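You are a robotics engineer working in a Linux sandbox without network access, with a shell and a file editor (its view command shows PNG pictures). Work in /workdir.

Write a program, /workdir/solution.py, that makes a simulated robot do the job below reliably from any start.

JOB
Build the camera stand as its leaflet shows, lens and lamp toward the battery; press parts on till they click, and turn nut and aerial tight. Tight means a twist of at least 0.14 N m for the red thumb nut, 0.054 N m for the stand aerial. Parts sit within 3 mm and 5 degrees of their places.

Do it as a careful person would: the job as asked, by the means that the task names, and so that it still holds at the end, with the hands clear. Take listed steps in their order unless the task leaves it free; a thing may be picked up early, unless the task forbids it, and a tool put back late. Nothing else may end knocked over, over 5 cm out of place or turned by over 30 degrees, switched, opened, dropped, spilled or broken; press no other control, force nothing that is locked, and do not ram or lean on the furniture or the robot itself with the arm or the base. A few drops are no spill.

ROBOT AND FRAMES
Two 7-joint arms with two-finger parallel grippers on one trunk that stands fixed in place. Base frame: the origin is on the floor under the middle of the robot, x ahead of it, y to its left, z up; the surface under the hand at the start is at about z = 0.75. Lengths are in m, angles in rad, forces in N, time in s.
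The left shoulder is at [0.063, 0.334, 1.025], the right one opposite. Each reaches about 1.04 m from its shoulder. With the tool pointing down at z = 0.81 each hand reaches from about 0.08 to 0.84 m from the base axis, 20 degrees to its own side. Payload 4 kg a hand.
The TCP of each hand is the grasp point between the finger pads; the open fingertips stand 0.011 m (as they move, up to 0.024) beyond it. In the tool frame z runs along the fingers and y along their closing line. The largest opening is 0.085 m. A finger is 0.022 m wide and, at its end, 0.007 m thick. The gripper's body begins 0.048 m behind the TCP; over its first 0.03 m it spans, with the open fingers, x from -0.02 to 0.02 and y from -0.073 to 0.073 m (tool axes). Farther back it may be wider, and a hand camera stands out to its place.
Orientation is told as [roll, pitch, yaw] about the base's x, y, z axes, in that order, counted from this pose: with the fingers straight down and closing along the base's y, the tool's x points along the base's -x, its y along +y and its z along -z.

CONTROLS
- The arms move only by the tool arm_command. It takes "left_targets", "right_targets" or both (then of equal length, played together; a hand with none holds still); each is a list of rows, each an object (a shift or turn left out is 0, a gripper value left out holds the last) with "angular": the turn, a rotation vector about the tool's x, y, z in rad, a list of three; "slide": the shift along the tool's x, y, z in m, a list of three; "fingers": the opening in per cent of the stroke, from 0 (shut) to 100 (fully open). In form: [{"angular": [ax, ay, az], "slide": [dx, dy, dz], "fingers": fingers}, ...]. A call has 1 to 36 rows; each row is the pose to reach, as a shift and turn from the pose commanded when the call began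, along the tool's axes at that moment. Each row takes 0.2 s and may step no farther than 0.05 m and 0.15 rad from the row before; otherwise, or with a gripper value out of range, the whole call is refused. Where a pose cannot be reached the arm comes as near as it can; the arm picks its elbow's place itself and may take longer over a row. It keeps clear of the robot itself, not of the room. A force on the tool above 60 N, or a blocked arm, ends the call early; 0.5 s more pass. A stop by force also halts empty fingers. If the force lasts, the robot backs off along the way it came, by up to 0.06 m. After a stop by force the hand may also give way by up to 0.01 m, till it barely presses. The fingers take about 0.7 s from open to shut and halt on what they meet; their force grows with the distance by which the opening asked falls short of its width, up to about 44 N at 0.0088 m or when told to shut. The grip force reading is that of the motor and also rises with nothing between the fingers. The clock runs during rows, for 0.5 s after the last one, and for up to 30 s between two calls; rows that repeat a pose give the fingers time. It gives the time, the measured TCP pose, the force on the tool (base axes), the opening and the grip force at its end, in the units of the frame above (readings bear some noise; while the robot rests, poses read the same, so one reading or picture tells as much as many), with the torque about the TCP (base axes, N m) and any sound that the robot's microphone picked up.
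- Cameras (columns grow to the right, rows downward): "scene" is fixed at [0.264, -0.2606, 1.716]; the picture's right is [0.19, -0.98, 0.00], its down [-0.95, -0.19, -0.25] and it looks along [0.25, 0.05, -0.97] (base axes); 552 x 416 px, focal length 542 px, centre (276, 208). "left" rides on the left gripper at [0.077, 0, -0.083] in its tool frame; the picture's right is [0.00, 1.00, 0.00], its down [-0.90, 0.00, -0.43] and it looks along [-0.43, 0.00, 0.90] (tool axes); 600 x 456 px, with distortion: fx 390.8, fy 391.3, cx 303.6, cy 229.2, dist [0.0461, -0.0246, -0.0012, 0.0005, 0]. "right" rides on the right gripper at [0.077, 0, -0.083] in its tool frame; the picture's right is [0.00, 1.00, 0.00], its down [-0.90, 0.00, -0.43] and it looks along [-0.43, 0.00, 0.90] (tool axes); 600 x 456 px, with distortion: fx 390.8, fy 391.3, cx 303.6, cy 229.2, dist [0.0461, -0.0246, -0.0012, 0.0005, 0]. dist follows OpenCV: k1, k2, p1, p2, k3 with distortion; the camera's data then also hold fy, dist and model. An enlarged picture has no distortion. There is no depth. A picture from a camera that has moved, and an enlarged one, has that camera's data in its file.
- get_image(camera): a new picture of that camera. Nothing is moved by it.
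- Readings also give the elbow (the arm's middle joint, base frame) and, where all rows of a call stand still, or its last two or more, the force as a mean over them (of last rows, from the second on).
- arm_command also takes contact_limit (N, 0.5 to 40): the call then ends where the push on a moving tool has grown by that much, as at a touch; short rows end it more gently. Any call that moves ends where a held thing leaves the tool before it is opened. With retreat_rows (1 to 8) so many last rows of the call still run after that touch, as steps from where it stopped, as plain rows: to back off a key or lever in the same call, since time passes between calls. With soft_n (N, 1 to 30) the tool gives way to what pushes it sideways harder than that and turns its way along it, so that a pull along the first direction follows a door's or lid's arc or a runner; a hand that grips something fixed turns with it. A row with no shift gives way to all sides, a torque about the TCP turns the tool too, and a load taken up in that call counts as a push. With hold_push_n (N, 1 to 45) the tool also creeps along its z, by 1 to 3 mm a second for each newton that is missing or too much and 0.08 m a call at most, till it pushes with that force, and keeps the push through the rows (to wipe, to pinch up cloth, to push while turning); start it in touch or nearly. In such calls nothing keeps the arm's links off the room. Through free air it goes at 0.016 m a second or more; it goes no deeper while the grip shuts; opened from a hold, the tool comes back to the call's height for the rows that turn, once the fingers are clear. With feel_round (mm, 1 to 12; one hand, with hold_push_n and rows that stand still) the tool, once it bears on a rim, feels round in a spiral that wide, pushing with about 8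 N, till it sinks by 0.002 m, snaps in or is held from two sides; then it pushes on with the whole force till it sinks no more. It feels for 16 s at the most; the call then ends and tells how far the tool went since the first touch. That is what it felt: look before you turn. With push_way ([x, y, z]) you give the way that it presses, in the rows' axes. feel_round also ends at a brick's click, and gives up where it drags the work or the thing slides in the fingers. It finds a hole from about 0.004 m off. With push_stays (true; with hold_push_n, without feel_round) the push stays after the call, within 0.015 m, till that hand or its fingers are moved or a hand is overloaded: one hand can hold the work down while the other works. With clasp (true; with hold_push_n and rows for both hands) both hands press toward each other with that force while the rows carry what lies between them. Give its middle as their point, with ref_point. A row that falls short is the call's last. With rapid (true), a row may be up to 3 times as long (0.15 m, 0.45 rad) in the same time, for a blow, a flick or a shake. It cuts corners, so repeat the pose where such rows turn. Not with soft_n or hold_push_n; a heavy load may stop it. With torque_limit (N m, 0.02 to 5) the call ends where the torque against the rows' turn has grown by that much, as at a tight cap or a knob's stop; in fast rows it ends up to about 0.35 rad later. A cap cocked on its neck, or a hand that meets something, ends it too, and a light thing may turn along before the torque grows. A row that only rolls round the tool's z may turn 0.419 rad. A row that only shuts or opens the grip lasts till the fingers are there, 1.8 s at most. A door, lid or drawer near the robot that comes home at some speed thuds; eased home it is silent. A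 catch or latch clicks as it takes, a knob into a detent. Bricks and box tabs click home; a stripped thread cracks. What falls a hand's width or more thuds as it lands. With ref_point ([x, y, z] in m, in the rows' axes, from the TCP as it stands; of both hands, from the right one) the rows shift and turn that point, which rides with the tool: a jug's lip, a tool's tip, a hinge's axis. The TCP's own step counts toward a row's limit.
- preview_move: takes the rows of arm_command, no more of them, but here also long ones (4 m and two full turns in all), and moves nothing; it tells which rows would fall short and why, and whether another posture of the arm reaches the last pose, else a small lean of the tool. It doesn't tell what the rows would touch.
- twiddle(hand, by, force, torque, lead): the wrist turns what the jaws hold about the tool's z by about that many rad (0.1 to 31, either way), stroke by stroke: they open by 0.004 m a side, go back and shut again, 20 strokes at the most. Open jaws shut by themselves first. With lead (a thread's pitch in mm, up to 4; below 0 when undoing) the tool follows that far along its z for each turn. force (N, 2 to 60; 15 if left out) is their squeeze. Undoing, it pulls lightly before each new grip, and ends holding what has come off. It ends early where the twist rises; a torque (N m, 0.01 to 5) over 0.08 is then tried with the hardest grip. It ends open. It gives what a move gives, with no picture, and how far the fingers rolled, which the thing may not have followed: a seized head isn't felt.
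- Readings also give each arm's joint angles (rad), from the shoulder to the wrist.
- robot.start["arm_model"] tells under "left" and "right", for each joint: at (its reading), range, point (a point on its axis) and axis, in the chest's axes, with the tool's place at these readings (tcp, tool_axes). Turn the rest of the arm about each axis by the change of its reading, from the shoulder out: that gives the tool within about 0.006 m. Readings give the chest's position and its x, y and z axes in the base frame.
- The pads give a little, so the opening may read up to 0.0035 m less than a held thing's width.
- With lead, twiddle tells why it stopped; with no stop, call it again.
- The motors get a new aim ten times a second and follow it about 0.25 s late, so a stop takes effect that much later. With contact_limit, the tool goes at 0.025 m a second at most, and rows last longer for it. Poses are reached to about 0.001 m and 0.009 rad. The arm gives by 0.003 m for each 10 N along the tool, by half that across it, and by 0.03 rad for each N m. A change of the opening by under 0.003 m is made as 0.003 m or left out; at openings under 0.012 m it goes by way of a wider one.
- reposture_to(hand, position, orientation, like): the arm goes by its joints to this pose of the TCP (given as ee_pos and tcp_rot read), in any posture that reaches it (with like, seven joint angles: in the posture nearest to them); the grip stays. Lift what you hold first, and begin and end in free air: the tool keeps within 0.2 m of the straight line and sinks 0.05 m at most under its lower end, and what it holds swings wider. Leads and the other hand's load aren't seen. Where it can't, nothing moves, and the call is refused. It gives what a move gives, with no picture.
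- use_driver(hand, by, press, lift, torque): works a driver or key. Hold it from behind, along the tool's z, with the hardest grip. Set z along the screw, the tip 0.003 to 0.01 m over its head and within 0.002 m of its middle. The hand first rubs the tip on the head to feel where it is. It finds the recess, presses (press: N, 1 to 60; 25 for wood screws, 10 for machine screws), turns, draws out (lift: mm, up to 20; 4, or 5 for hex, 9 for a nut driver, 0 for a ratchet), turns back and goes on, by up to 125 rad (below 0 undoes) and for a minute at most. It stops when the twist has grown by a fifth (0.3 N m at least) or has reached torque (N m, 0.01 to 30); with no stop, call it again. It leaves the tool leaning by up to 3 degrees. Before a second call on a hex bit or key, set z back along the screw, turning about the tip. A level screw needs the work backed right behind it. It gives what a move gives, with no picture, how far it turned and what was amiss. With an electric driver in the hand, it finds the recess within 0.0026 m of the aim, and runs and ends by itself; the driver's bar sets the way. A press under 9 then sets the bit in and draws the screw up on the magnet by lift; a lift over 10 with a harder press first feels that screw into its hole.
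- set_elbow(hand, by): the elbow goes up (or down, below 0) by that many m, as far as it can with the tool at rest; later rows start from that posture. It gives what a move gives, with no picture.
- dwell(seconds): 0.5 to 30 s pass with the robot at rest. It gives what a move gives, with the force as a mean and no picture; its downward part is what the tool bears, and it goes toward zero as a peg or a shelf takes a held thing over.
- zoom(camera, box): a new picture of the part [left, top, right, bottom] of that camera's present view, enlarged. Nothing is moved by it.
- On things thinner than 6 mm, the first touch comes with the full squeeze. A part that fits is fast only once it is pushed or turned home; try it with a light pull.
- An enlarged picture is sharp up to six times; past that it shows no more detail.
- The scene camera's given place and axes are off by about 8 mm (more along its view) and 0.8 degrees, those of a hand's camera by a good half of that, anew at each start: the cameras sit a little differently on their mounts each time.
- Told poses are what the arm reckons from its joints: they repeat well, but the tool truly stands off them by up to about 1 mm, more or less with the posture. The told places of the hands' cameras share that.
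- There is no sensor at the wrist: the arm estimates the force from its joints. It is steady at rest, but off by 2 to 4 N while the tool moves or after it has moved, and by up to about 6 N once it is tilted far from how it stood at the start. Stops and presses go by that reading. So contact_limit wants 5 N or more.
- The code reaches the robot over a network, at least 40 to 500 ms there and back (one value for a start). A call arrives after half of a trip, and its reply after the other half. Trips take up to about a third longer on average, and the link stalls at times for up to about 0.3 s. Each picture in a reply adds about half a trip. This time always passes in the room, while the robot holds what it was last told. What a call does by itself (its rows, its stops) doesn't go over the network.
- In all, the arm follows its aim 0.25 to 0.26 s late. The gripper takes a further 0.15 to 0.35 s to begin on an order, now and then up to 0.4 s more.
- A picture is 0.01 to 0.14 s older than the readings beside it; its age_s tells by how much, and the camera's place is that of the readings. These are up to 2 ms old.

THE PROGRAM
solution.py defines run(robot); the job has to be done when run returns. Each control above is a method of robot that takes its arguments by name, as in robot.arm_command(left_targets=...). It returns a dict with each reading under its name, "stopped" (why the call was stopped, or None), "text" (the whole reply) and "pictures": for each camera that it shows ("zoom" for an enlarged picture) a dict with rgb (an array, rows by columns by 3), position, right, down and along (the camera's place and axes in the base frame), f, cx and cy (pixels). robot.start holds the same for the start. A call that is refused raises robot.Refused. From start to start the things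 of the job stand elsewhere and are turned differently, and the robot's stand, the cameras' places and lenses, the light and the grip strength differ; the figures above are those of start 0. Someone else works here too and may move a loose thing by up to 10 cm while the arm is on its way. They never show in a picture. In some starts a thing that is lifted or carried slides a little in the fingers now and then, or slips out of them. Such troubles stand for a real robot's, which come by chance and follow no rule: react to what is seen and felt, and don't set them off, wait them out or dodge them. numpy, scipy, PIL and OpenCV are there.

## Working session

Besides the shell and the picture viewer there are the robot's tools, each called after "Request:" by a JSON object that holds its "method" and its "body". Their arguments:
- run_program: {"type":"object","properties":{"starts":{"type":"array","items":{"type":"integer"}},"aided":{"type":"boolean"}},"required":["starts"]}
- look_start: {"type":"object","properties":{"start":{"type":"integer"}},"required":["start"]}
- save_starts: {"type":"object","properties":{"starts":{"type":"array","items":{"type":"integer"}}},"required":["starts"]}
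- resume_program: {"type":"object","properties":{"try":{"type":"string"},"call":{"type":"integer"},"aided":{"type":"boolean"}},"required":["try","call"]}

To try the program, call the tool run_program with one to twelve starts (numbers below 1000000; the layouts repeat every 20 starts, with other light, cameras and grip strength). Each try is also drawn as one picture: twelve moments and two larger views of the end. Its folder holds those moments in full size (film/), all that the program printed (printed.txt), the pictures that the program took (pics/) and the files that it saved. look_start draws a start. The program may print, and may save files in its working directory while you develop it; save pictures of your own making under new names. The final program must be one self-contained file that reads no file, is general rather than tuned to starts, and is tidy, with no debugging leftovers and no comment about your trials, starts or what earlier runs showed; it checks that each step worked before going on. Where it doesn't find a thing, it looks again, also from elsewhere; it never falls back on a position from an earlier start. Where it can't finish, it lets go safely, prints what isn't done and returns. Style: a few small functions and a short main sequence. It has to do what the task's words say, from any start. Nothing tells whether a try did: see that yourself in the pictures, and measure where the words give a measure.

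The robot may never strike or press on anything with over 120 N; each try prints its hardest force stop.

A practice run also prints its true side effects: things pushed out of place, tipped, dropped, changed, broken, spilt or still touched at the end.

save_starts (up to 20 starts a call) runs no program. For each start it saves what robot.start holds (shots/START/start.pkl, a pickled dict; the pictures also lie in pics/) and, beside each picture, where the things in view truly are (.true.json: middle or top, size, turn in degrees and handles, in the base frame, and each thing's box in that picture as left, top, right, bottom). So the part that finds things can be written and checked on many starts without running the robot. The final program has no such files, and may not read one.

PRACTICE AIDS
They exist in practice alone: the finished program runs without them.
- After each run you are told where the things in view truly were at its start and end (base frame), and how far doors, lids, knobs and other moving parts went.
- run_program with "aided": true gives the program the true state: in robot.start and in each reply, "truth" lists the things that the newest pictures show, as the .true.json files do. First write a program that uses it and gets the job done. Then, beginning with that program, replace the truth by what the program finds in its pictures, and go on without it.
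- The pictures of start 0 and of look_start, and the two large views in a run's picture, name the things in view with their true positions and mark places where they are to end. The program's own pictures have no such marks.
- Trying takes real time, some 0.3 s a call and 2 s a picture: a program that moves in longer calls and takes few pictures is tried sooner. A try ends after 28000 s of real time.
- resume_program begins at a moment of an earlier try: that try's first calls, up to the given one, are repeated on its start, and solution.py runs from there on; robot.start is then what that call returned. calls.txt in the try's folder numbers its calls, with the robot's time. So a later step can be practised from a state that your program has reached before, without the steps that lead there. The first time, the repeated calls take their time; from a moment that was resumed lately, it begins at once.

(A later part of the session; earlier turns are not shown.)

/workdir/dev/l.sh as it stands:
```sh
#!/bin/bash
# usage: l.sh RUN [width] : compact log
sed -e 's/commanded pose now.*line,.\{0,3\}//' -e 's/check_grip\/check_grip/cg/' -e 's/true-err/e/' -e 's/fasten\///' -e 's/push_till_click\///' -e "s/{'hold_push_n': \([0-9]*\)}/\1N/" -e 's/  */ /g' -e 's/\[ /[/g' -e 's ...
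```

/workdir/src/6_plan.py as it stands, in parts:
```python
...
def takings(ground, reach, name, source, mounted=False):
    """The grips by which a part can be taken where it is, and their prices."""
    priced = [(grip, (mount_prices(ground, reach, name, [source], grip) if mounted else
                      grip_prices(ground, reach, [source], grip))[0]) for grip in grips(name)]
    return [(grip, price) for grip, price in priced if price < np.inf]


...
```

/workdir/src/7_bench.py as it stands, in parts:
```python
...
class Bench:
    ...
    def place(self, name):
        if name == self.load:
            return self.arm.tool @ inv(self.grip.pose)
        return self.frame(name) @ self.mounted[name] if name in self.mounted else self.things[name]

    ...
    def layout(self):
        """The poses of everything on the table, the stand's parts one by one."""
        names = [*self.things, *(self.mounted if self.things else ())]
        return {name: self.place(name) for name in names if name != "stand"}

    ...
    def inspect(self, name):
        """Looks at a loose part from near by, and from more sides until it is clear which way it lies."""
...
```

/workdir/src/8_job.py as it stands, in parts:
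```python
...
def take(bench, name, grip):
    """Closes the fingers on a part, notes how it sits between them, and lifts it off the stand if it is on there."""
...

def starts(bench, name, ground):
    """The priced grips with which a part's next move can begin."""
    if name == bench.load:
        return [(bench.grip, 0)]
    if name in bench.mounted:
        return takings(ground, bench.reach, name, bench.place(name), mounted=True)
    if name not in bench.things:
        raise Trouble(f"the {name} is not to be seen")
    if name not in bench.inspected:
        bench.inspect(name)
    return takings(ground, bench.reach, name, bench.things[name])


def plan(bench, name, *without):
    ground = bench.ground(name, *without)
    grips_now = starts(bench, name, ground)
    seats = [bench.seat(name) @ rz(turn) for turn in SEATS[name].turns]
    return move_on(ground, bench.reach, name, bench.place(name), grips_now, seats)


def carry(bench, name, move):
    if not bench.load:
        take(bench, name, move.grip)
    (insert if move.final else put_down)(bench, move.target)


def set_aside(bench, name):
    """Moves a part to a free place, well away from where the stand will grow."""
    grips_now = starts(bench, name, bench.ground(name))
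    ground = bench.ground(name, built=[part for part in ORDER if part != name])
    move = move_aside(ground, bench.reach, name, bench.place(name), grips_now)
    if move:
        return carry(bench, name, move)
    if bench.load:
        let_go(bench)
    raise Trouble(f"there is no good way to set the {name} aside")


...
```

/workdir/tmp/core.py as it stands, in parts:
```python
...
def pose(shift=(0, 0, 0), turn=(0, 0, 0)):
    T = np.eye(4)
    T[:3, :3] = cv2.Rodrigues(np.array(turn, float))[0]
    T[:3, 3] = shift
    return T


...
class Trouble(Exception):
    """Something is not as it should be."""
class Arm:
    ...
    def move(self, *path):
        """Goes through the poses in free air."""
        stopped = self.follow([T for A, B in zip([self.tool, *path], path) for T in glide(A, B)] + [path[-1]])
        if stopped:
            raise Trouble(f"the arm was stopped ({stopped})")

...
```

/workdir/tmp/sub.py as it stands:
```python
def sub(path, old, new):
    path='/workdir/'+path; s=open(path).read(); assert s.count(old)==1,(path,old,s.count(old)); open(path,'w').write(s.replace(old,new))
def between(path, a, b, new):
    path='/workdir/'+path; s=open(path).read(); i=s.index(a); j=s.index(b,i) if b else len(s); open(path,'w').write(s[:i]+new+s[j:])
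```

```bash
cd /workdir && cat > tmp/ed.py <<'EOF'
from sub import *
between('src/8_job.py', 'def starts(bench', 'def plan(', '''def starts(bench, name, ground):
    """The priced grips with which a part's next move can begin. Those that have failed before cost more."""
    if name == bench.load:
        return [(bench.grip, 0)]
    if name not in bench.layout():
        raise Trouble(f"the {name} is not to be seen")
    if name not in bench.inspected and name not in bench.mounted:
        bench.inspect(name)
    return [(grip, price + 2 * bench.failed_grips[name, grip.pose.tobytes()] ** 2)
            for grip, price in takings(ground, bench.reach, name, bench.place(name), name in bench.mounted)]


''')
between('src/8_job.py', 'def carry(', 'def set_aside', '''def carry(bench, name, move):
    try:
        if not bench.load:
            take(bench, name, move.grip)
        (insert if move.final else put_down)(bench, move.target)
    except Trouble:
        bench.failed_grips[name, move.grip.pose.tobytes()] += 1
        raise


''')
sub('src/8_job.py', '''        if not bench.load:
            set_aside(bench, name)
''', '''        if not bench.load and bench.cleared[name] < 3:
            bench.cleared[name] += 1
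            set_aside(bench, name)
''')
EOF
cd tmp && python3 ed.py && cd .. && ./mk.sh dev/tail.py && awk 'length>120{print FILENAME": "FNR}' src/*.py; cat mk.sh; cat tmp/plan.py
```

```text
#!/bin/bash
# usage: mk.sh [dev/tail.py ...]
cd /workdir; cat src/[1-8]*.py "$@" > solution.py
import sys; sys.path.insert(0,'dev')
from data import *
import time
np.set_printoptions(precision=1,suppress=True,linewidth=200)
F={**pickle.load(open('tmp/found0.pkl','rb')),**pickle.load(open('tmp/found1.pkl','rb'))}
CAL=pickle.load(open('tmp/cal.pkl','rb'))
sl=lambda t: round(np.degrees(np.arctan2(t[2,0],-t[2,2])))
for i in eval(sys.argv[1]):
    K,C,edge=F[i]; P={n:turned_like(n,T,TOWARD_ROBOT) for n,T in CAL[i][1].items()}; r=Reach(load(i)['start']); r.wall=edge; line=f'{i:2d}'; t0=time.time(); P0=dict(P)
    for n,s in SEATS.items():
        line+=f' |{n[:3]}'
        for k in range(5):
            g=Ground(C,edge,[(o,T) for o,T in P.items() if o!=n]); seat=P[s.parent]@s.pose
            st=takings(g,r,n,P[n]); m=move_on(g,r,n,P[n],st,[seat@rz(t) for t in s.turns])
            if not m:
                line+=f' FAIL{len(st)}'; st=takings(Ground(C,edge,[(o,T) for o,T in P0.items() if o!=n]),r,n,P[n]); line+=f' early {min([p for _,p in st],default=99):.0f}'; break
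            line+=f' {m.price:.0f}'+('' if m.final and sl(m.target@m.grip.pose)==0 else f'({sl(P[n]@m.grip.pose)},{sl(m.target@m.grip.pose)})')+(f'*{m.grip.price:.0f}w{m.grip.width:.0f}' if m.grip.price else '')
            P[n]=m.target
            if m.final: break
        P[n]=seat
    print(line,f'  {time.time()-t0:.0f}s',flush=True)
```

Request:
{"method": "run_program", "body": {"starts": [11,15,4,13,10,0], "aided": true}}

```text
start 11: the program ran to its end; ended at 1012 s after 387 calls; force stops 0; side effects: none; picture: runs/042_start11/film.png
truly, at the start (base frame, m): stand foot middle [0.638, -0.3, 0.77], turned 7.0 degrees; stand bridge middle [0.402, -0.28, 0.759], turned -89.0 degrees; lamp filter middle [0.615, -0.075, 0.781], turned 0.0 degrees; stand battery middle [0.703, -0.42, 0.758], turned -158.0 degrees; stand aerial middle [0.555, -0.075, 0.791], turned -90.0 degrees; stand column middle [0.618, -0.436, 0.805], turned -88.0 degrees; red thumb nut middle [0.687, -0.149, 0.757], turned 65.0 degrees; stand camera middle [0.5, -0.158, 0.768], turned 128.0 degrees; stand lamp middle [0.451, -0.465, 0.766], turned 171.0 degrees; plug-in microphone middle [0.649, -0.212, 0.759], turned 154.0 degrees; thumb nut middle [0.46, 0.05, 0.757], turned -90.0 degrees; pack cover middle [0.48, 0.2, 0.754], turned -90.0 degrees; contact board middle [0.605, 0.05, 0.754], turned 0.0 degrees; pack base middle [0.565, 0.2, 0.8], turned -90.0 degrees; battery cell middle [0.69, 0.119, 0.786], turned -90.0 degrees; battery cell middle [0.69, 0.152, 0.786], turned -90.0 degrees
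truly, at the end (base frame, m): stand foot middle [0.638, -0.3, 0.77], turned 7.0 degrees; stand bridge middle [0.636, -0.28, 0.865], turned 7.0 degrees; lamp filter middle [0.695, -0.288, 0.904], turned 6.0 degrees; stand battery middle [0.643, -0.335, 0.794], turned 8.0 degrees; stand aerial middle [0.7, -0.328, 0.808], turned 121.0 degrees; stand column middle [0.636, -0.28, 0.825], turned 7.0 degrees; red thumb nut middle [0.636, -0.28, 0.872], turned -135.0 degrees; stand camera middle [0.579, -0.29, 0.889], turned 9.0 degrees; stand lamp middle [0.694, -0.277, 0.891], turned 6.0 degrees; plug-in microphone middle [0.578, -0.287, 0.929], turned -114.0 degrees; cell spacer middle [0.605, 0.35, 0.755], turned 0.0 degrees; pack cover middle [0.48, 0.2, 0.754], turned -90.0 degrees; pack base middle [0.565, 0.2, 0.8], turned -90.0 degrees
The camera stand is built.
END t 1012.0 elbow 217 calls 299 pics 89 real 990

start 15: the program ran to its end; ended at 1826 s after 622 calls; force stops 0; side effects: none; picture: runs/042_start15/film.png
truly, at the start (base frame, m): stand foot middle [0.544, -0.291, 0.77], turned -94.0 degrees; stand bridge middle [0.635, -0.29, 0.759], turned -90.0 degrees; lamp filter middle [0.615, -0.075, 0.781], turned 0.0 degrees; stand battery middle [0.62, -0.476, 0.758], turned 179.0 degrees; stand aerial middle [0.555, -0.075, 0.791], turned -90.0 degrees; stand column middle [0.524, -0.488, 0.805], turned -79.0 degrees; red thumb nut middle [0.436, -0.252, 0.757], turned 172.0 degrees; stand camera middle [0.688, -0.081, 0.768], turned 161.0 degrees; stand lamp middle [0.695, -0.342, 0.766], turned 152.0 degrees; plug-in microphone middle [0.431, -0.15, 0.758], turned -87.0 degrees; thumb nut middle [0.46, 0.05, 0.757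], turned -90.0 degrees; contact board middle [0.605, 0.05, 0.754], turned 0.0 degrees; battery cell middle [0.69, 0.119, 0.786], turned -90.0 degrees; battery cell middle [0.69, 0.152, 0.786], turned -90.0 degrees; pack base middle [0.565, 0.2, 0.8], turned -90.0 degrees; battery cell middle [0.69, 0.184, 0.786], turned -90.0 degrees
truly, at the end (base frame, m): stand foot middle [0.543, -0.291, 0.77], turned -94.0 degrees; stand bridge middle [0.635, -0.29, 0.759], turned -90.0 degrees; lamp filter middle [0.615, -0.075, 0.781], turned 0.0 degrees; stand battery middle [0.507, -0.289, 0.794], turned 86.0 degrees; stand aerial middle [0.503, -0.346, 0.808], turned 26.0 degrees; stand column middle [0.538, -0.383, 0.777], turned -94.0 degrees; red thumb nut middle [0.436, -0.252, 0.757], turned 172.0 degrees; stand camera middle [0.688, -0.081, 0.768], turned 161.0 degrees; stand lamp middle [0.695, -0.342, 0.766], turned 152.0 degrees; plug-in microphone middle [0.431, -0.15, 0.758], turned -87.0 degrees; cell spacer middle [0.605, 0.35, 0.755], turned 0.0 degrees; pack cover middle [0.48, 0.2, 0.754], turned -90.0 degrees; pack base middle [0.565, 0.2, 0.8], turned -90.0 degrees
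Trouble: the arm was stopped (stopped in row 10 (right hand): the held thing left the tool; the commanded pose is now the measured
Trouble: the arm was stopped (stopped in row 2 (right hand): the arm was blocked (upper arm on something outside); the commanded p
Trouble: the arm was stopped (stopped in row 2 (right hand): the arm was blocked (upper arm on something outside); the commanded p
Trouble: the arm was stopped (stopped in row 19 (right hand): the arm was blocked (upper arm on something outside); the commanded 
Trouble: the arm was stopped (stopped in row 18 (right hand): the arm was blocked (upper arm on something outside); the commanded 
Trouble: the arm was stopped (stopped in row 19 (right hand): the arm was blocked (upper arm on something outside); the commanded 
Trouble: the arm was stopped (stopped in row 10 (right hand): the held thing left the tool; the commanded pose is now the measured
Trouble: the arm was stopped (stopped in row 4 (right hand): the held thing left the tool; the commanded pose is now the measured 
Trouble: the arm was stopped (stopped in row 18 (right hand): the held thing left the tool; the commanded pose is now the measured
Trouble: the arm was stopped (stopped in row 7 (right hand): the held thing left the tool; the commanded pose is now the measured 
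Trouble: the column is not to be seen.
Trouble: the column is not to be seen.
Trouble: the column is not to be seen.
Trouble: the column is not to be seen.
Trouble: the column is not to be seen.
Trouble: the column is not to be seen.
Trouble: the column is not to be seen.
Trouble: the column is not to be seen.
Trouble: the column is not to be seen.
Trouble: the column is not to be seen.
Not done: column, bridge, nut, camera, lamp, filter, microphone.
END t 1825.3 elbow 57 calls 391 pics 264 real 1674

start 4: the program ran to its end; ended at 1178 s after 375 calls; force stops 0; side effects: none; picture: runs/042_start4/film.png
truly, at the start (base frame, m): stand foot middle [0.542, -0.271, 0.77], turned -79.0 degrees; stand bridge middle [0.505, -0.48, 0.759], turned -66.0 degrees; lamp filter middle [0.615, -0.075, 0.781], turned 0.0 degrees; stand battery middle [0.396, -0.33, 0.758], turned -75.0 degrees; stand aerial middle [0.555, -0.075, 0.791], turned -90.0 degrees; stand column middle [0.62, -0.478, 0.805], turned -81.0 degrees; red thumb nut middle [0.565, -0.144, 0.757], turned 38.0 degrees; stand camera middle [0.375, -0.058, 0.768], turned -83.0 degrees; stand lamp middle [0.7, -0.394, 0.766], turned 30.0 degrees; plug-in microphone middle [0.42, -0.199, 0.758], turned -166.0 degrees; thumb nut middle [0.46, 0.05, 0.757], turned -90.0 degrees; pack cover middle [0.48, 0.2, 0.754], turned -90.0 degrees; contact board middle [0.605, 0.05, 0.754], turned 0.0 degrees; pack base middle [0.565, 0.2, 0.8], turned -90.0 degrees; battery cell middle [0.69, 0.12, 0.786], turned -90.0 degrees; battery cell middle [0.69, 0.152, 0.786], turned -90.0 degrees
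truly, at the end (base frame, m): stand foot middle [0.542, -0.271, 0.77], turned -79.0 degrees; stand bridge middle [0.561, -0.267, 0.865], turned -79.0 degrees; lamp filter middle [0.558, -0.326, 0.904], turned -79.0 degrees; stand battery middle [0.507, -0.277, 0.794], turned -79.0 degrees; stand aerial middle [0.517, -0.334, 0.808], turned 20.0 degrees; stand column middle [0.562, -0.267, 0.825], turned -79.0 degrees; red thumb nut middle [0.562, -0.267, 0.872], turned 64.0 degrees; stand camera middle [0.546, -0.211, 0.889], turned -78.0 degrees; stand lamp middle [0.569, -0.325, 0.891], turned -79.0 degrees; plug-in microphone middle [0.55, -0.21, 0.929], turned 140.0 degrees; cell spacer middle [0.605, 0.35, 0.755], turned 0.0 degrees; pack cover middle [0.48, 0.2, 0.754], turned -90.0 degrees; pack base middle [0.565, 0.2, 0.8], turned -90.0 degrees
The camera stand is built.
END t 1177.5 elbow 199 calls 285 pics 91 real 1102

start 13: the program ran to its end; ended at 1790 s after 617 calls; force stops 0; side effects: none; picture: runs/042_start13/film.png
truly, at the start (base frame, m): stand foot middle [0.346, -0.044, 0.77], turned -110.0 degrees; stand bridge middle [0.587, -0.24, 0.759], turned -70.0 degrees; lamp filter middle [0.615, -0.075, 0.781], turned 0.0 degrees; stand battery middle [0.615, -0.389, 0.758], turned -65.0 degrees; stand aerial middle [0.555, -0.075, 0.791], turned -90.0 degrees; stand column middle [0.499, -0.322, 0.805], turned -81.0 degrees; red thumb nut middle [0.402, -0.309, 0.757], turned 76.0 degrees; stand camera middle [0.69, -0.194, 0.768], turned 38.0 degrees; stand lamp middle [0.422, -0.488, 0.766], turned -57.0 degrees; plug-in microphone middle [0.428, -0.193, 0.759], turned -28.0 degrees; thumb nut middle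 [0.46, 0.05, 0.757], turned -90.0 degrees; pack cover middle [0.48, 0.2, 0.754], turned -90.0 degrees; contact board middle [0.605, 0.05, 0.754], turned 0.0 degrees; pack base middle [0.565, 0.2, 0.8], turned -90.0 degrees; battery cell middle [0.69, 0.119, 0.786], turned -90.0 degrees; battery cell middle [0.69, 0.152, 0.786], turned -90.0 degrees
truly, at the end (base frame, m): stand foot middle [0.346, -0.044, 0.77], turned -110.0 degrees; stand bridge middle [0.365, -0.051, 0.865], turned -108.0 degrees; lamp filter middle [0.615, -0.075, 0.781], turned 0.0 degrees; stand battery middle [0.312, -0.032, 0.795], turned -110.0 degrees; stand aerial middle [0.292, -0.086, 0.808], turned -8.0 degrees; stand column middle [0.365, -0.051, 0.825], turned -109.0 degrees; red thumb nut middle [0.365, -0.051, 0.872], turned 56.0 degrees; stand camera middle [0.639, -0.126, 0.777], turned -5.0 degrees; stand lamp middle [0.422, -0.488, 0.766], turned -57.0 degrees; plug-in microphone middle [0.428, -0.193, 0.759], turned -28.0 degrees; cell spacer middle [0.605, 0.35, 0.755], turned 0.0 degrees; pack cover middle [0.48, 0.2, 0.754], turned -90.0 degrees; pack base middle [0.565, 0.2, 0.8], turned -90.0 degrees
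Trouble: the fingers missed the bridge.
Trouble: the arm was stopped (stopped in row 12 (right hand): the held thing left the tool; the commanded pose is now the measured
Trouble: the camera is not to be seen.
Trouble: the camera is not to be seen.
Trouble: the camera is not to be seen.
Trouble: the camera is not to be seen.
Trouble: the camera is not to be seen.
Trouble: the camera is not to be seen.
Trouble: the camera is not to be seen.
Trouble: the camera is not to be seen.
Trouble: the camera is not to be seen.
Trouble: the camera is not to be seen.
Trouble: the camera is not to be seen.
Trouble: the camera is not to be seen.
Trouble: the camera is not to be seen.
Trouble: the camera is not to be seen.
Trouble: the camera is not to be seen.
Trouble: the camera is not to be seen.
Trouble: the camera is not to be seen.
Trouble: the camera is not to be seen.
Not done: camera, lamp, filter, microphone.
END t 1789.4 elbow 112 calls 379 pics 277 real 1621

start 10: the program ran to its end; ended at 2850 s after 1048 calls; force stops 0; side effects: none; picture: runs/042_start10/film.png
truly, at the start (base frame, m): stand foot middle [0.53, -0.294, 0.77], turned -87.0 degrees; stand bridge middle [0.634, -0.286, 0.759], turned 100.0 degrees; lamp filter middle [0.615, -0.075, 0.781], turned 0.0 degrees; stand battery middle [0.493, -0.147, 0.758], turned -92.0 degrees; stand aerial middle [0.555, -0.075, 0.791], turned -90.0 degrees; stand column middle [0.609, -0.411, 0.805], turned -122.0 degrees; red thumb nut middle [0.489, -0.421, 0.757], turned 53.0 degrees; stand camera middle [0.369, -0.001, 0.768], turned -94.0 degrees; stand lamp middle [0.694, -0.452, 0.766], turned -25.0 degrees; plug-in microphone middle [0.703, -0.249, 0.758], turned -17.0 degrees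; thumb nut middle [0.46, 0.05, 0.757], turned -90.0 degrees; contact board middle [0.605, 0.05, 0.754], turned 0.0 degrees; pack cover middle [0.48, 0.2, 0.754], turned -90.0 degrees; pack base middle [0.565, 0.2, 0.8], turned -90.0 degrees; battery cell middle [0.69, 0.119, 0.786], turned -90.0 degrees; battery cell middle [0.69, 0.152, 0.786], turned -90.0 degrees
truly, at the end (base frame, m): stand foot middle [0.53, -0.294, 0.77], turned -87.0 degrees; stand bridge middle [0.55, -0.293, 0.865], turned -86.0 degrees; lamp filter middle [0.539, -0.352, 0.904], turned -87.0 degrees; stand battery middle [0.494, -0.296, 0.794], turned -87.0 degrees; stand aerial middle [0.498, -0.354, 0.808], turned 17.0 degrees; stand column middle [0.55, -0.293, 0.825], turned -86.0 degrees; red thumb nut middle [0.55, -0.293, 0.872], turned 69.0 degrees; stand camera middle [0.543, -0.236, 0.889], turned -86.0 degrees; stand lamp middle [0.55, -0.352, 0.891], turned -87.0 degrees; plug-in microphone middle [0.546, -0.236, 0.929], turned 133.0 degrees; cell spacer middle [0.605, 0.35, 0.755], turned 0.0 degrees; pack cover middle [0.48, 0.2, 0.754], turned -90.0 degrees; pack base middle [0.565, 0.2, 0.8], turned -90.0 degrees
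Trouble: the arm was stopped (stopped in row 7 (right hand): the held thing left the tool; the commanded pose is now the measured 
Trouble: the bridge is not where it was.
Trouble: the arm was stopped (stopped in row 4 (right hand): the held thing left the tool; the commanded pose is now the measured 
Trouble: the arm was stopped (stopped in row 18 (right hand): the held thing left the tool; the commanded pose is now the measured
The camera does not click on this shoe, so the bridge has to be turned round.
Trouble: there is no good way to set the filter aside.
Trouble: the filter is not where it should be.
Trouble: the filter is not where it should be.
Trouble: the filter is not where it should be.
Trouble: the fingers missed the filter.
Trouble: the fingers missed the filter.
Trouble: the filter is not where it should be.
Trouble: the filter is not where it should be.
Trouble: the filter is not where it should be.
Trouble: the filter is not where it should be.
Trouble: the filter is not where it should be.
Trouble: the filter is not where it should be.
Trouble: the fingers missed the filter.
Trouble: the fingers missed the filter.
Trouble: the filter is not where it should be.
The camera stand is built.
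END t 2849.6 elbow 136 calls 715 pics 373 real 2663

start 0: the program ran to its end; ended at 996 s after 366 calls; force stops 0; side effects: none; picture: runs/042_start0/film.png
truly, at the start (base frame, m): stand foot middle [0.495, -0.308, 0.77], turned -96.0 degrees; stand bridge middle [0.641, -0.268, 0.759], turned -68.0 degrees; lamp filter middle [0.615, -0.075, 0.781], turned 0.0 degrees; stand battery middle [0.359, -0.415, 0.758], turned -142.0 degrees; stand aerial middle [0.555, -0.075, 0.791], turned -90.0 degrees; stand column middle [0.678, -0.412, 0.805], turned -85.0 degrees; red thumb nut middle [0.593, -0.142, 0.757], turned -15.0 degrees; stand camera middle [0.397, -0.103, 0.768], turned -34.0 degrees; stand lamp middle [0.541, -0.476, 0.766], turned -97.0 degrees; plug-in microphone middle [0.497, -0.174, 0.758], turned -171.0 degrees; thumb nut middle [0.46, 0.05, 0.757], turned -90.0 degrees; pack cover middle [0.48, 0.2, 0.754], turned -90.0 degrees; contact board middle [0.605, 0.05, 0.754], turned 0.0 degrees; pack base middle [0.565, 0.2, 0.8], turned -90.0 degrees; battery cell middle [0.69, 0.119, 0.786], turned -90.0 degrees; battery cell middle [0.69, 0.152, 0.786], turned -90.0 degrees
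truly, at the end (base frame, m): stand foot middle [0.495, -0.307, 0.77], turned -96.0 degrees; stand bridge middle [0.515, -0.31, 0.865], turned -96.0 degrees; lamp filter middle [0.494, -0.366, 0.904], turned -96.0 degrees; stand battery middle [0.459, -0.304, 0.794], turned -96.0 degrees; stand aerial middle [0.453, -0.361, 0.808], turned -11.0 degrees; stand column middle [0.515, -0.309, 0.825], turned -96.0 degrees; red thumb nut middle [0.515, -0.309, 0.872], turned -28.0 degrees; stand camera middle [0.517, -0.252, 0.889], turned -96.0 degrees; stand lamp middle [0.505, -0.367, 0.891], turned -96.0 degrees; plug-in microphone middle [0.521, -0.252, 0.929], turned 119.0 degrees; cell spacer middle [0.605, 0.35, 0.755], turned 0.0 degrees; pack cover middle [0.48, 0.2, 0.754], turned -90.0 degrees; pack base middle [0.565, 0.2, 0.8], turned -90.0 degrees
The camera stand is built.
END t 995.7 elbow 172 calls 278 pics 89 real 1014
```

```bash
cd /workdir; dev/l.sh 042_start15 175 | grep -v "check_seat" | grep -vE "inspect#" | awk 'NR>18' | head -110
```

```text
 survey t214 # [22] wall -692.5 missing [] moved {'rack': array([5.4, 0.])} off {'microphone': 4}
-- mark 4 t214.4 real 206
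== battery t233 move price 13.2 grip 40/58 *0 slant 35 35 [437.7 -412.5 758.] -> [400. -364. 758.]
 see#33 take/sight battery [-0.2 0. -0.1] [-0. 0. -0.] 0.91 e [0. -0.1 -0.] 
 !elbow 60 [399.7 -352.7 813.1] [-1.1 1. -1.2 2.1 0.9 0.9 0.9]
 !elbow 68 [403.4 -347.2 816.6] [-1.1 0.9 -1.2 2.1 0.9 0.8 1.]
 t263 travel/move z 29.3 F [-1.8 0.6 -1.3] w 40.0 row 2: the arm was blocked (upper arm on something outsid 
 !travel put_down [400. -352.9 811.2] [8.6 19.5] q [-10.5 9.3 -12.2 21.1 8.6 8.1 9.7] model [-8.1 7.2 -4. 20.5 -4.2 7.5 23.8]
Trouble: the arm was stopped (stopped in row 2 (right hand): the arm was blocked (upper arm on something outside); the commanded pose is now the measured one).
-- mark 5 t263.4 real 242
 !elbow 68 [403.2 -347.2 816.5] [-1.1 0.9 -1.2 2.1 0.9 0.8 1.]
 t265 take_stock z 29.2 F [-1.8 0.6 -1.3] w 40.0 
 survey t318 # [36] wall -692.5 missing [] moved {'rack': array([9.6, 0.4])} off {'microphone': 4, 'aerial': 4}
-- mark 6 t318.1 real 311
== battery t318 move price 13.2 grip 40/58 *0 slant 0 35 [490.2 -272.5 1071.5] -> [400. -364. 758.]
 !elbow 57 [400.7 -350.4 919.8] [-1.2 0.9 -1.6 2. 0.8 1.2 0.9]
 !elbow 66 [400.6 -349.2 919.9] [-1.2 0.9 -1.6 2. 0.7 1.1 0.9]
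 t345 travel/move z 131.9 F [-0.7 -1. -1.] w 40.0 row 2: the arm was blocked (upper arm on something outsid 
 !travel put_down [400. -352.9 811.2] [108.8 21.4] q [-11.6 8.7 -15.5 19.9 7.2 11.4 9.4] model [-8.1 7.2 -4. 20.5 -4.2 7.5 23.8]
Trouble: the arm was stopped (stopped in row 2 (right hand): the arm was blocked (upper arm on something outside); the commanded pose is now the measured one).
-- mark 7 t345.2 real 332
 !elbow 66 [400.6 -349.2 920.] [-1.2 0.9 -1.6 2. 0.7 1.1 0.9]
 t347 take_stock z 132.0 F [-1.2 -0.5 -1.1] w 40.0 
 survey t398 # [48] wall -690.0 missing [] moved {} off {'microphone': 4}
-- mark 8 t398.0 real 398
== battery t398 move price 13.3 grip 40/58 *0 slant 0 35 [508.4 -262.4 1071.3] -> [400. -364. 758.]
 !elbow 61 [399.8 -352.8 917.4] [-1.1 0.9 -1.6 2. 0.9 1.3 0.7]
 t424 travel/move z 126.5 F [-0.5 -0.1 0.1] w 40.0 row 19: the arm was blocked (upper arm on something outsi 
 !travel put_down [400. -352.9 811.2] [106.2 29.1] q [-10.7 9.4 -16.5 20. 8.9 13. 7.] model [-8.1 7.2 -4. 20.5 -4.2 7.5 23.8]
Trouble: the arm was stopped (stopped in row 19 (right hand): the arm was blocked (upper arm on something outside); the commanded pose is now the measured one).
-- mark 9 t424.9 real 420
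 !elbow 61 [399.8 -352.7 917.3] [-1.1 0.9 -1.6 2. 0.9 1.3 0.7]
 t426 take_stock z 126.4 F [-0.8 0. 0.1] w 40.0 
 survey t478 # [60] wall -690.0 missing [] moved {} off {'microphone': 4}
-- mark 10 t478.8 real 486
== battery t478 move price 13.3 grip 40/58 *0 slant 0 35 [506.9 -254.4 1071.7] -> [400. -364. 758.]
 !elbow 62 [400. -347.3 921.] [-1.1 0.9 -1.6 2. 0.8 1.2 0.8]
 t504 travel/move z 130.8 F [0. -0.3 -2.3] w 40.0 row 18: the arm was blocked (upper arm on something outsi 
 !travel put_down [400. -352.9 811.2] [109.9 26.6] q [-11. 9.1 -16.3 20. 8.4 12.4 7.6] model [-8.1 7.2 -4. 20.5 -4.2 7.5 23.8]
Trouble: the arm was stopped (stopped in row 18 (right hand): the arm was blocked (upper arm on something outside); the commanded pose is now the measured one).
-- mark 11 t504.9 real 510
 !elbow 62 [399.9 -347.1 920.9] [-1.1 0.9 -1.6 2. 0.8 1.2 0.8]
 t506 take_stock z 130.7 F [0. -0.4 -2.3] w 40.0 
 survey t559 # [72] wall -690.0 missing [] moved {} off {'microphone': 4}
-- mark 12 t559.0 real 581
== battery t559 move price 13.3 grip 40/58 *0 slant 0 35 [506.4 -271.6 1072.3] -> [400. -364. 758.]
 !elbow 63 [399.4 -353.5 916.5] [-1.1 0.9 -1.6 2. 0.8 1.2 0.8]
 t585 travel/move z 126.5 F [-0.9 -1. -1.2] w 40.0 row 19: the arm was blocked (upper arm on something outsi 
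 !travel put_down [400. -352.9 811.2] [105.3 26.7] q [-11.1 9. -16.1 20. 8.4 12.3 7.7] model [-8.1 7.2 -4. 20.5 -4.2 7.5 23.8]
Trouble: the arm was stopped (stopped in row 19 (right hand): the arm was blocked (upper arm on something outside); the commanded pose is now the measured one).
-- mark 13 t585.3 real 603
 !elbow 63 [399.4 -353.2 916.6] [-1.1 0.9 -1.6 2. 0.8 1.2 0.8]
 t587 take_stock z 126.6 F [-1.1 -0.8 -1.3] w 40.0 
 survey t639 # [84] wall -692.5 missing [] moved {} off {'microphone': 4}
-- mark 14 t639.6 real 667
== battery t639 move price 13.2 grip 40/58 *0 slant 0 35 [508.4 -265. 1070.4] -> [400. -364. 758.]
 t661 travel/move z 123.6 F [0. 1.2 -1.5] w 28.1 row 10: the held thing left the tool; the commanded pose thud
 !travel put_down [400. -352.9 811.2] [107.3 56.7] q [-9.2 7.5 -14.4 19.7 8.2 11.9 -0.7] model [-8.1 7.2 -4. 20.5 -4.2 7.5 23.8]
Trouble: the arm was stopped (stopped in row 10 (right hand): the held thing left the tool; the commanded pose is now the measured one).
-- mark 15 t661.6 real 686
 t663 take_stock z 123.6 F [-0.3 1.2 -1.6] w 0.0 
 survey t715 # [97] wall -690.0 missing [] moved {'rack': array([4.4, 0.2])} off {'microphone': 4}
-- mark 16 t715.0 real 737
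== battery t733 move price 13.5 grip 40/58 *0 slant 55 55 [301.8 -417. 758.] -> [400. -316. 758.]
 see#108 take/sight battery [-0.4 0. -0.2] [0. -0. -0.] 1.0 e [-0.2 -0.6 -0.] 
 see#109 put_down/cg battery [-0.3 2.1 -0.2] [1.8 -0. -0.] 0.99 e [-0.3 -0.6 1.4] apart 0.8
 t768 put_down/feel z -0.1 F [0.4 -0.3 -1.] w 40.0 row 10: touch 
-- mark 17 t771.1 real 779
== battery t771 move price 6.9 grip 40/58 *0 slant -35 55 [400. -316. 758.] -> [400. -340. 750.]
 see#110 take/sight battery [-0. -0. 0.4] [-0. 0. 0.] 1.0 e [-0. -0.4 -0.] 
 see#111 put_down/cg battery [-0.3 -0.2 0.3] [-0. 0. -0.] 1.0 e [0. -0.2 0.7] apart 0.4
 t801 put_down/feel z 0.8 F [0.5 -0.7 -1.] w 40.0 row 10: touch 
-- mark 18 t804.1 real 807
== battery t804 MOUNT price 0.8 grip 40/58 *0 slant 0 0 [400. -340. 750.] -> [508.3 -288.5 770.]
 see#112 take/sight battery [0. -0.7 -0.] [0. -0. -0.5] 0.94 e [0. -0.7 -0.] 
 t819 travel/move z 123.3 F [-2. -0.9 -2.] w 18.7 row 4: the held thing left the tool; the commanded pose i 
 !travel insert [508.2 -288.5 857.7] [134. 97.7] q [4.1 2.5 5.5 20.5 -1.8 8.7 -12.7] model [-4.3 6.9 -8.4 17.8 6.2 9.6 24.]
Trouble: the arm was stopped (stopped in row 4 (right hand): the held thing left the tool; the commanded pose is now the measured one).
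-- mark 19 t819.0 real 818
 t821 take_stock z 123.4 F [-2.1 0. -1.5] w 0.0 
 survey t869 # [116] wall -692.5 missing [] moved {'rack': array([5.5, 0.])} off {'microphone': 4}
-- mark 20 t869.2 real 870
== battery t887 move price 13.6 grip 40/58 *0 slant 35 35 [409.7 -343.4 758.] -> [348. -480.8 758.]
 see#127 take/sight battery [-0. 0. -0.5] [-0. -0.2 0.] 1.0 e [-0.4 0.2 -0.] 
 t910 travel/move z 131.9 F [0.2 1.5 -0.8] w 28.9 row 18: the held thing left the tool; the commanded pose thud
 !travel put_down [366.8 -448.3 812.] [96.9 0.2] q [4.9 5.1 5.6 19.7 3.2 10.5 -22.5] model [3.8 7.2 4. 20.3 3.5 8. -24.2]
Trouble: the arm was stopped (stopped in row 18 (right hand): the held thing left the tool; the commanded pose is now the measured one).
-- mark 21 t910.0 real 900
 t912 take_stock z 131.7 F [0.3 1.5 -1.] w 0.0 
 survey t959 # [131] wall -692.5 missing [] moved {} off {'microphone': 4}
-- mark 22 t959.5 real 952
== battery t986 MOUNT price 1.7 grip 16/34 *0 slant 0 0 [345.6 -477.1 750.] -> [508.2 -288.3 770.]
 see#143 take/sight battery [0.2 -0. -0.] [-0. 0. -0.2] 1.0 e [0.8 -0.3 -0.] 
 see#144 insert foot [0.1 -0.3 0.] [0. -0. 0.] 0.87 e [-0.2 -0.2 -0.] 
 see#145 insert/cg battery [0.1 0.1 -4.5] [-0. -1.6 0.] 1.0 e [-0. -0.3 -0.5] apart 3.0
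 SLID [0.1 -0.1 4.5] [-0. 1.6 -0.] found 1.0 1.0 True
 t1014 insert/feel [0.1 0.1 5.2] F [0.2 -0.2 -1.8] w 16.1 row 11: touch 
 t1024 insert/push {'hold_push_n': 10, 'feel_round': 3} [0.5 -0.4 3.7] F [-0.2 0.3 0.] w 16.1 row 8: it sank and bears again, or is held from two sides 
-- mark 23 t1024.4 real 1003
 t1027 push 10N [0.6 -0.4 2.5] F [-1.5 -0.5 9.7] w 16.1 
 t1029 push 16N [0.5 -0.2 0.7] F [-1.6 -0.6 15.5] w 16.1 snap
 t1032 push 2N [0.4 -0.3 0.7] F [1.2 -1.5 0.9] w 16.1 
-- mark 24 t1035.1 real 1013
== aerial t1040 MOUNT price 0.6 grip 13/31 *0 slant 0 0 [555.2 -75.3 754.] -> [503.3 -346.2 770.]
 see#147 take/sight aerial [-0.3 -0.2 -0.] [0. -0. -3.6] 0.82 e [0.1 0. 0.3] 
 see#148 insert foot [0.1 -0.2 0.] [0. 0. 0.2] 0.84 e [0.6 -0.4 -0.] 
 see#149 insert/cg aerial [0.1 -0.6 1.7] [1.1 0. 0.] 0.81 e [0.5 -1.2 0.1] apart 0.4
 t1081 insert/feel [0.2 -0.3 2.7] F [-2.1 1.7 -0.2] w 12.5 row 8: touch 
-- mark 25 t1081.0 real 1049
 t1142 screw/twiddle {'torque': 0.11} [-0.1 -0. 0.7] F [-0.2 0.1 -1.5] w 18.7 14.661 
```

```bash
cd /workdir && dev/l.sh 042_start15 175 | grep -v "check_seat" | head -19;  dev/l.sh 042_start15 175 | grep -v "check_seat" | awk '/mark 26/,/mark 30/' | cut -c1-150; for s in 040_start1 040_start3 041_start5 041_start6 041_start7 041_start8 041_start14 042_start11 042_start4 042_start0 042_start10 042_start13 042_start15; do echo $s $(grep -c "^==" runs/$s/log.txt) moves $(grep -c "^Trouble.*left the tool" runs/$s/log.txt) slips $(grep -c "SLID" runs/$s/log.txt) slid; done
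```

```text
-- mark 0 t5.5 real 3
 t7 take_stock [408.6 -475.4 1080.4] F [-0.6 -0.4 -0.1] w 85.3 
 see#0 take_stock/survey/calibrate stand [-0. -0. -0.] [0. -0. 0.1] 0.59 e [0.1 -0. -0.] 
 see#1 take_stock/survey/calibrate stand [-0. -0. 0.] [0. -0. 0.] 0.81 e [0.1 0. -0.] 
 survey t77 # [5] wall -692.5 missing [] moved {} off {'microphone': 4}
-- mark 1 t77.3 real 85
 inspect#15 battery 1 [0.99, 0.79, 0.33, 0.3] [0.6 0.2] up [-0. 1. 0.]
== battery t96 move price 7.5 grip 40/58 *0 slant -35 55 [619.6 -500. 758.] -> [400. -480. 750.]
 see#16 take/sight battery [-0. 0. -0.4] [-0. -0.1 -0.] 0.98 e [0. -0.4 0.] 
 see#17 put_down/cg battery [-0.2 0.7 0.9] [0.2 -0. -0.] 1.0 e [-0.3 0. 0.8] apart 0.6
 t135 put_down/feel z -0.1 F [-0.8 -1. 0.5] w 40.0 row 10: touch 
-- mark 2 t138.9 real 135
== battery t138 MOUNT price 0.4 grip 40/58 *0 slant 0 0 [400. -480. 750.] -> [508.2 -288.3 770.]
 see#18 take/sight battery [0.6 1.1 -0.] [-0. -0. 0.1] 1.0 e [0.6 0.1 -0.] 
 t160 travel/move z 122.8 F [-1.2 0. -0.6] w 28.3 row 10: the held thing left the tool; the commanded pose thud
 !travel insert [507.4 -288.2 858.1] [124.8 47.] q [-6.4 4.6 -7. 18.4 3.5 9.8 5.3] model [1. 5.5 0. 17.8 0. 8.1 -1.8]
Trouble: the arm was stopped (stopped in row 10 (right hand): the held thing left the tool; the commanded pose is now the measured one).
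-- mark 3 t160.1 real 150
 t162 take_stock z 122.8 F [-1.2 0. -1.] w 0.0 
-- mark 26 t1198.9 real 1153
 inspect#152 column 1 [0.93, 0.28, 0.17, 0.14] [0.2 1.3] up [0. 0. 1.]
== column t1202 MOUNT price 0.0 grip 24/42 *0 slant 0 0 [524.1 -487.9 750.] -> [563.6 -292.7 770.]
 see#153 take/sight column [-0.2 0.2 -0.] [-0. -0. -1.1] 0.88 e [0.3 0.3 -0.5] 
 t1219 travel/move z 80.1 F [-1.1 -1.4 -0.5] w 0.0 row 7: the held thing left the tool; the commanded pose i 
 !travel insert [563.5 -292.7 895.1] [85.9 6.1] q [-0.7 5.5 0.4 15.7 -0.2 10.3 1.4] model [0.8 6. -0. 15.3 0. 10.1 -1.6]
Trouble: the arm was stopped (stopped in row 7 (right hand): the held thing left the tool; the commanded pose is now the measured one).
-- mark 27 t1219.9 real 1167
 t1221 take_stock z 80.1 F [-1.3 -1. -0.2] w 0.0 
 survey t1272 # [155] wall -692.5 missing ['column'] moved {} off {'microphone': 4}
-- mark 28 t1272.7 real 1215
Trouble: the column is not to be seen.
-- mark 29 t1272.7 real 1215
 t1287 take_stock [490.9 -263.1 1080.3] F [-2. 0.5 -0.7] w 84.8 
 survey t1332 # [166] wall -692.5 missing ['column'] moved {} off {'microphone': 4}
-- mark 30 t1332.7 real 1266
040_start1 17 moves 0 slips 5 slid
040_start3 29 moves 2 slips 7 slid
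041_start5 21 moves 0 slips 2 slid
041_start6 20 moves 0 slips 3 slid
041_start7 23 moves 0 slips 8 slid
041_start8 14 moves 0 slips 0 slid
041_start14 15 moves 0 slips 3 slid
042_start11 16 moves 0 slips 2 slid
042_start4 16 moves 0 slips 4 slid
042_start0 16 moves 0 slips 1 slid
042_start10 28 moves 3 slips 5 slid
042_start13 8 moves 1 slips 2 slid
042_start15 15 moves 5 slips 1 slid
```

```bash
cd /workdir && for s in 040_start1 040_start3 042_start10 042_start13 042_start15; do echo "## $s"; dev/l.sh $s 175 | grep -E "^==|left the tool.*|SLID" | grep -v Trouble | grep -B1 -E "left the tool|SLID.*(False|\[-?[0-9.]+ -?[0-9.]+ -?[3-9]\.[0-9]*\] \[)" | grep -v "^--" | cut -c1-130; done
```

```text
## 040_start1
== battery t124 move price 6.6 grip 40/58 *0 slant 55 -35 [380. -424. 758.] -> [500. -240. 750.]
 SLID [-0.8 0. 3.6] [-0. 8.3 0.] found 0.6 0.67 False
== battery t162 move price 13.1 grip 40/58 *0 slant -35 47 [501. -241.4 782.4] -> [380. -424. 758.]
 SLID [-3.5 -0.6 3.5] [0. -16.6 0.] found 0.63 0.98 False
== lamp t893 move price 7.6 grip 50/68 *0 slant -35 55 [404.5 -126.6 770.8] -> [500. -295.6 750.]
 SLID [2.9 -0.2 7.6] [-0. 9.8 -0.] found 0.54 0.58 False
## 040_start3
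== camera t822 move price 6.9 grip 42/60 *0 slant 55 -35 [360. -124. 772.] -> [443. -401.8 750.]
 t842 travel/move z 75.3 F [-1. -0.6 -0.3] w 24.8 row 4: the held thing left the tool; the commanded pose i 
== nut t1664 move price 12.9 grip 26/44 *0 slant 0 0 [596.3 -392.7 762.8] -> [640. -527. 762.8]
 SLID [-1.2 -0.3 10.6] [0. 0.9 -0.] found 0.52 0.94 False
== lamp t2075 move price 6.3 grip 50/68 *0 slant -35 55 [640. -445.9 770.8] -> [620. -395.6 750.]
 SLID [0.6 -0.7 3.5] [0. 1. -0.] found 0.93 0.93 True
== microphone t2219 move price 34.7 grip 59/77 *10 slant 0 0 [481.4 -51.5 754.4] -> [415.2 -106.4 754.4]
 t2242 travel/move z 161.2 F [0.8 0.6 -1.3] w 8.0 row 12: the held thing left the tool; the commanded pose 
## 042_start10
== battery t87 move price 10.3 grip 40/58 *0 slant -35 55 [517. -147.4 758.] -> [400. -220. 750.]
 t110 travel/move z 123.8 F [2.3 1.5 0.8] w 16.1 row 7: the held thing left the tool; the commanded pose i thud
== camera t849 MOUNT price 0.3 grip 42/60 *0 slant 0 0 [378.2 -77. 750.] -> [546.7 -234.9 865.]
 t868 travel/move z 73.6 F [2.2 4. 0.8] w 2.8 row 4: the held thing left the tool; the commanded pose i 
== camera t935 move price 12.8 grip 37/55 *0 slant -35 -35 [333.7 -94.8 771.] -> [345. -141. 771.]
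 t959 travel/move z 22.9 F [0.7 1.9 0.2] w 0.0 row 18: the held thing left the tool; the commanded pose 
== camera t1704 MOUNT price 0.6 grip 42/60 *0 slant 0 0 [480. -456.5 750.] -> [546.8 -235. 865.]
 SLID [-0.3 0.1 5.1] [0. -0.6 0.] found 0.85 0.85 True
== lamp t1765 move price 22.7 grip 50/68 *0 slant 0 0 [705.3 -428.8 770.8] -> [640. -545.9 770.8]
 SLID [0. -0.1 6.1] [-0. 3.3 -0.] found 0.4 0.98 True
== lamp t1799 move price 8.1 grip 50/68 *0 slant -35 55 [640. -545.9 770.8] -> [582.2 -556.2 750.]
 SLID [-0.5 -0.3 7.5] [0. 1. -0.] found 0.84 0.84 True
== lamp t1832 MOUNT price 0.3 grip 50/68 *0 slant 0 0 [582.2 -556.2 750.] -> [553.8 -351.2 865.]
 SLID [1.4 0.2 5.8] [-0. 4.2 -0.] found 0.88 0.88 True
== filter t1886 MOUNT price 0.9 grip 4/22 *0 slant 0 0 [614.8 -74.6 754.] -> [539.6 -351.7 876.6]
 SLID [1.9 -0.7 -7.5] [0.1 -8.1 -0.1] found 0.76 0.95 False
## 042_start13
== battery t122 move price 7.0 grip 40/58 *0 slant -35 55 [636.2 -378.5 758.] -> [640. -440. 750.]
 SLID [0.3 -0.1 5.7] [0.1 2.9 -0.] found 0.96 0.96 True
== battery t157 MOUNT price 0.3 grip 40/58 *0 slant 0 0 [640. -440. 750.] -> [311.5 -31.6 770.]
 SLID [0.4 0.4 3.] [-0. -0.2 -0.] found 0.99 0.99 True
== camera t762 move price 12.8 grip 42/60 *0 slant 35 35 [675.7 -174.9 772.] -> [640. -196. 772.]
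 t784 travel/move z 94.0 F [4. 1.3 -0.8] w 0.4 row 12: the held thing left the tool; the commanded pose 
## 042_start15
== battery t138 MOUNT price 0.4 grip 40/58 *0 slant 0 0 [400. -480. 750.] -> [508.2 -288.3 770.]
 t160 travel/move z 122.8 F [-1.2 0. -0.6] w 28.3 row 10: the held thing left the tool; the commanded pose thud
== battery t639 move price 13.2 grip 40/58 *0 slant 0 35 [508.4 -265. 1070.4] -> [400. -364. 758.]
 t661 travel/move z 123.6 F [0. 1.2 -1.5] w 28.1 row 10: the held thing left the tool; the commanded pose thud
== battery t804 MOUNT price 0.8 grip 40/58 *0 slant 0 0 [400. -340. 750.] -> [508.3 -288.5 770.]
 t819 travel/move z 123.3 F [-2. -0.9 -2.] w 18.7 row 4: the held thing left the tool; the commanded pose i 
== battery t887 move price 13.6 grip 40/58 *0 slant 35 35 [409.7 -343.4 758.] -> [348. -480.8 758.]
 t910 travel/move z 131.9 F [0.2 1.5 -0.8] w 28.9 row 18: the held thing left the tool; the commanded pose thud
== battery t986 MOUNT price 1.7 grip 16/34 *0 slant 0 0 [345.6 -477.1 750.] -> [508.2 -288.3 770.]
 SLID [0.1 -0.1 4.5] [-0. 1.6 -0.] found 1.0 1.0 True
== column t1202 MOUNT price 0.0 grip 24/42 *0 slant 0 0 [524.1 -487.9 750.] -> [563.6 -292.7 770.]
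 t1219 travel/move z 80.1 F [-1.1 -1.4 -0.5] w 0.0 row 7: the held thing left the tool; the commanded pose i 
```

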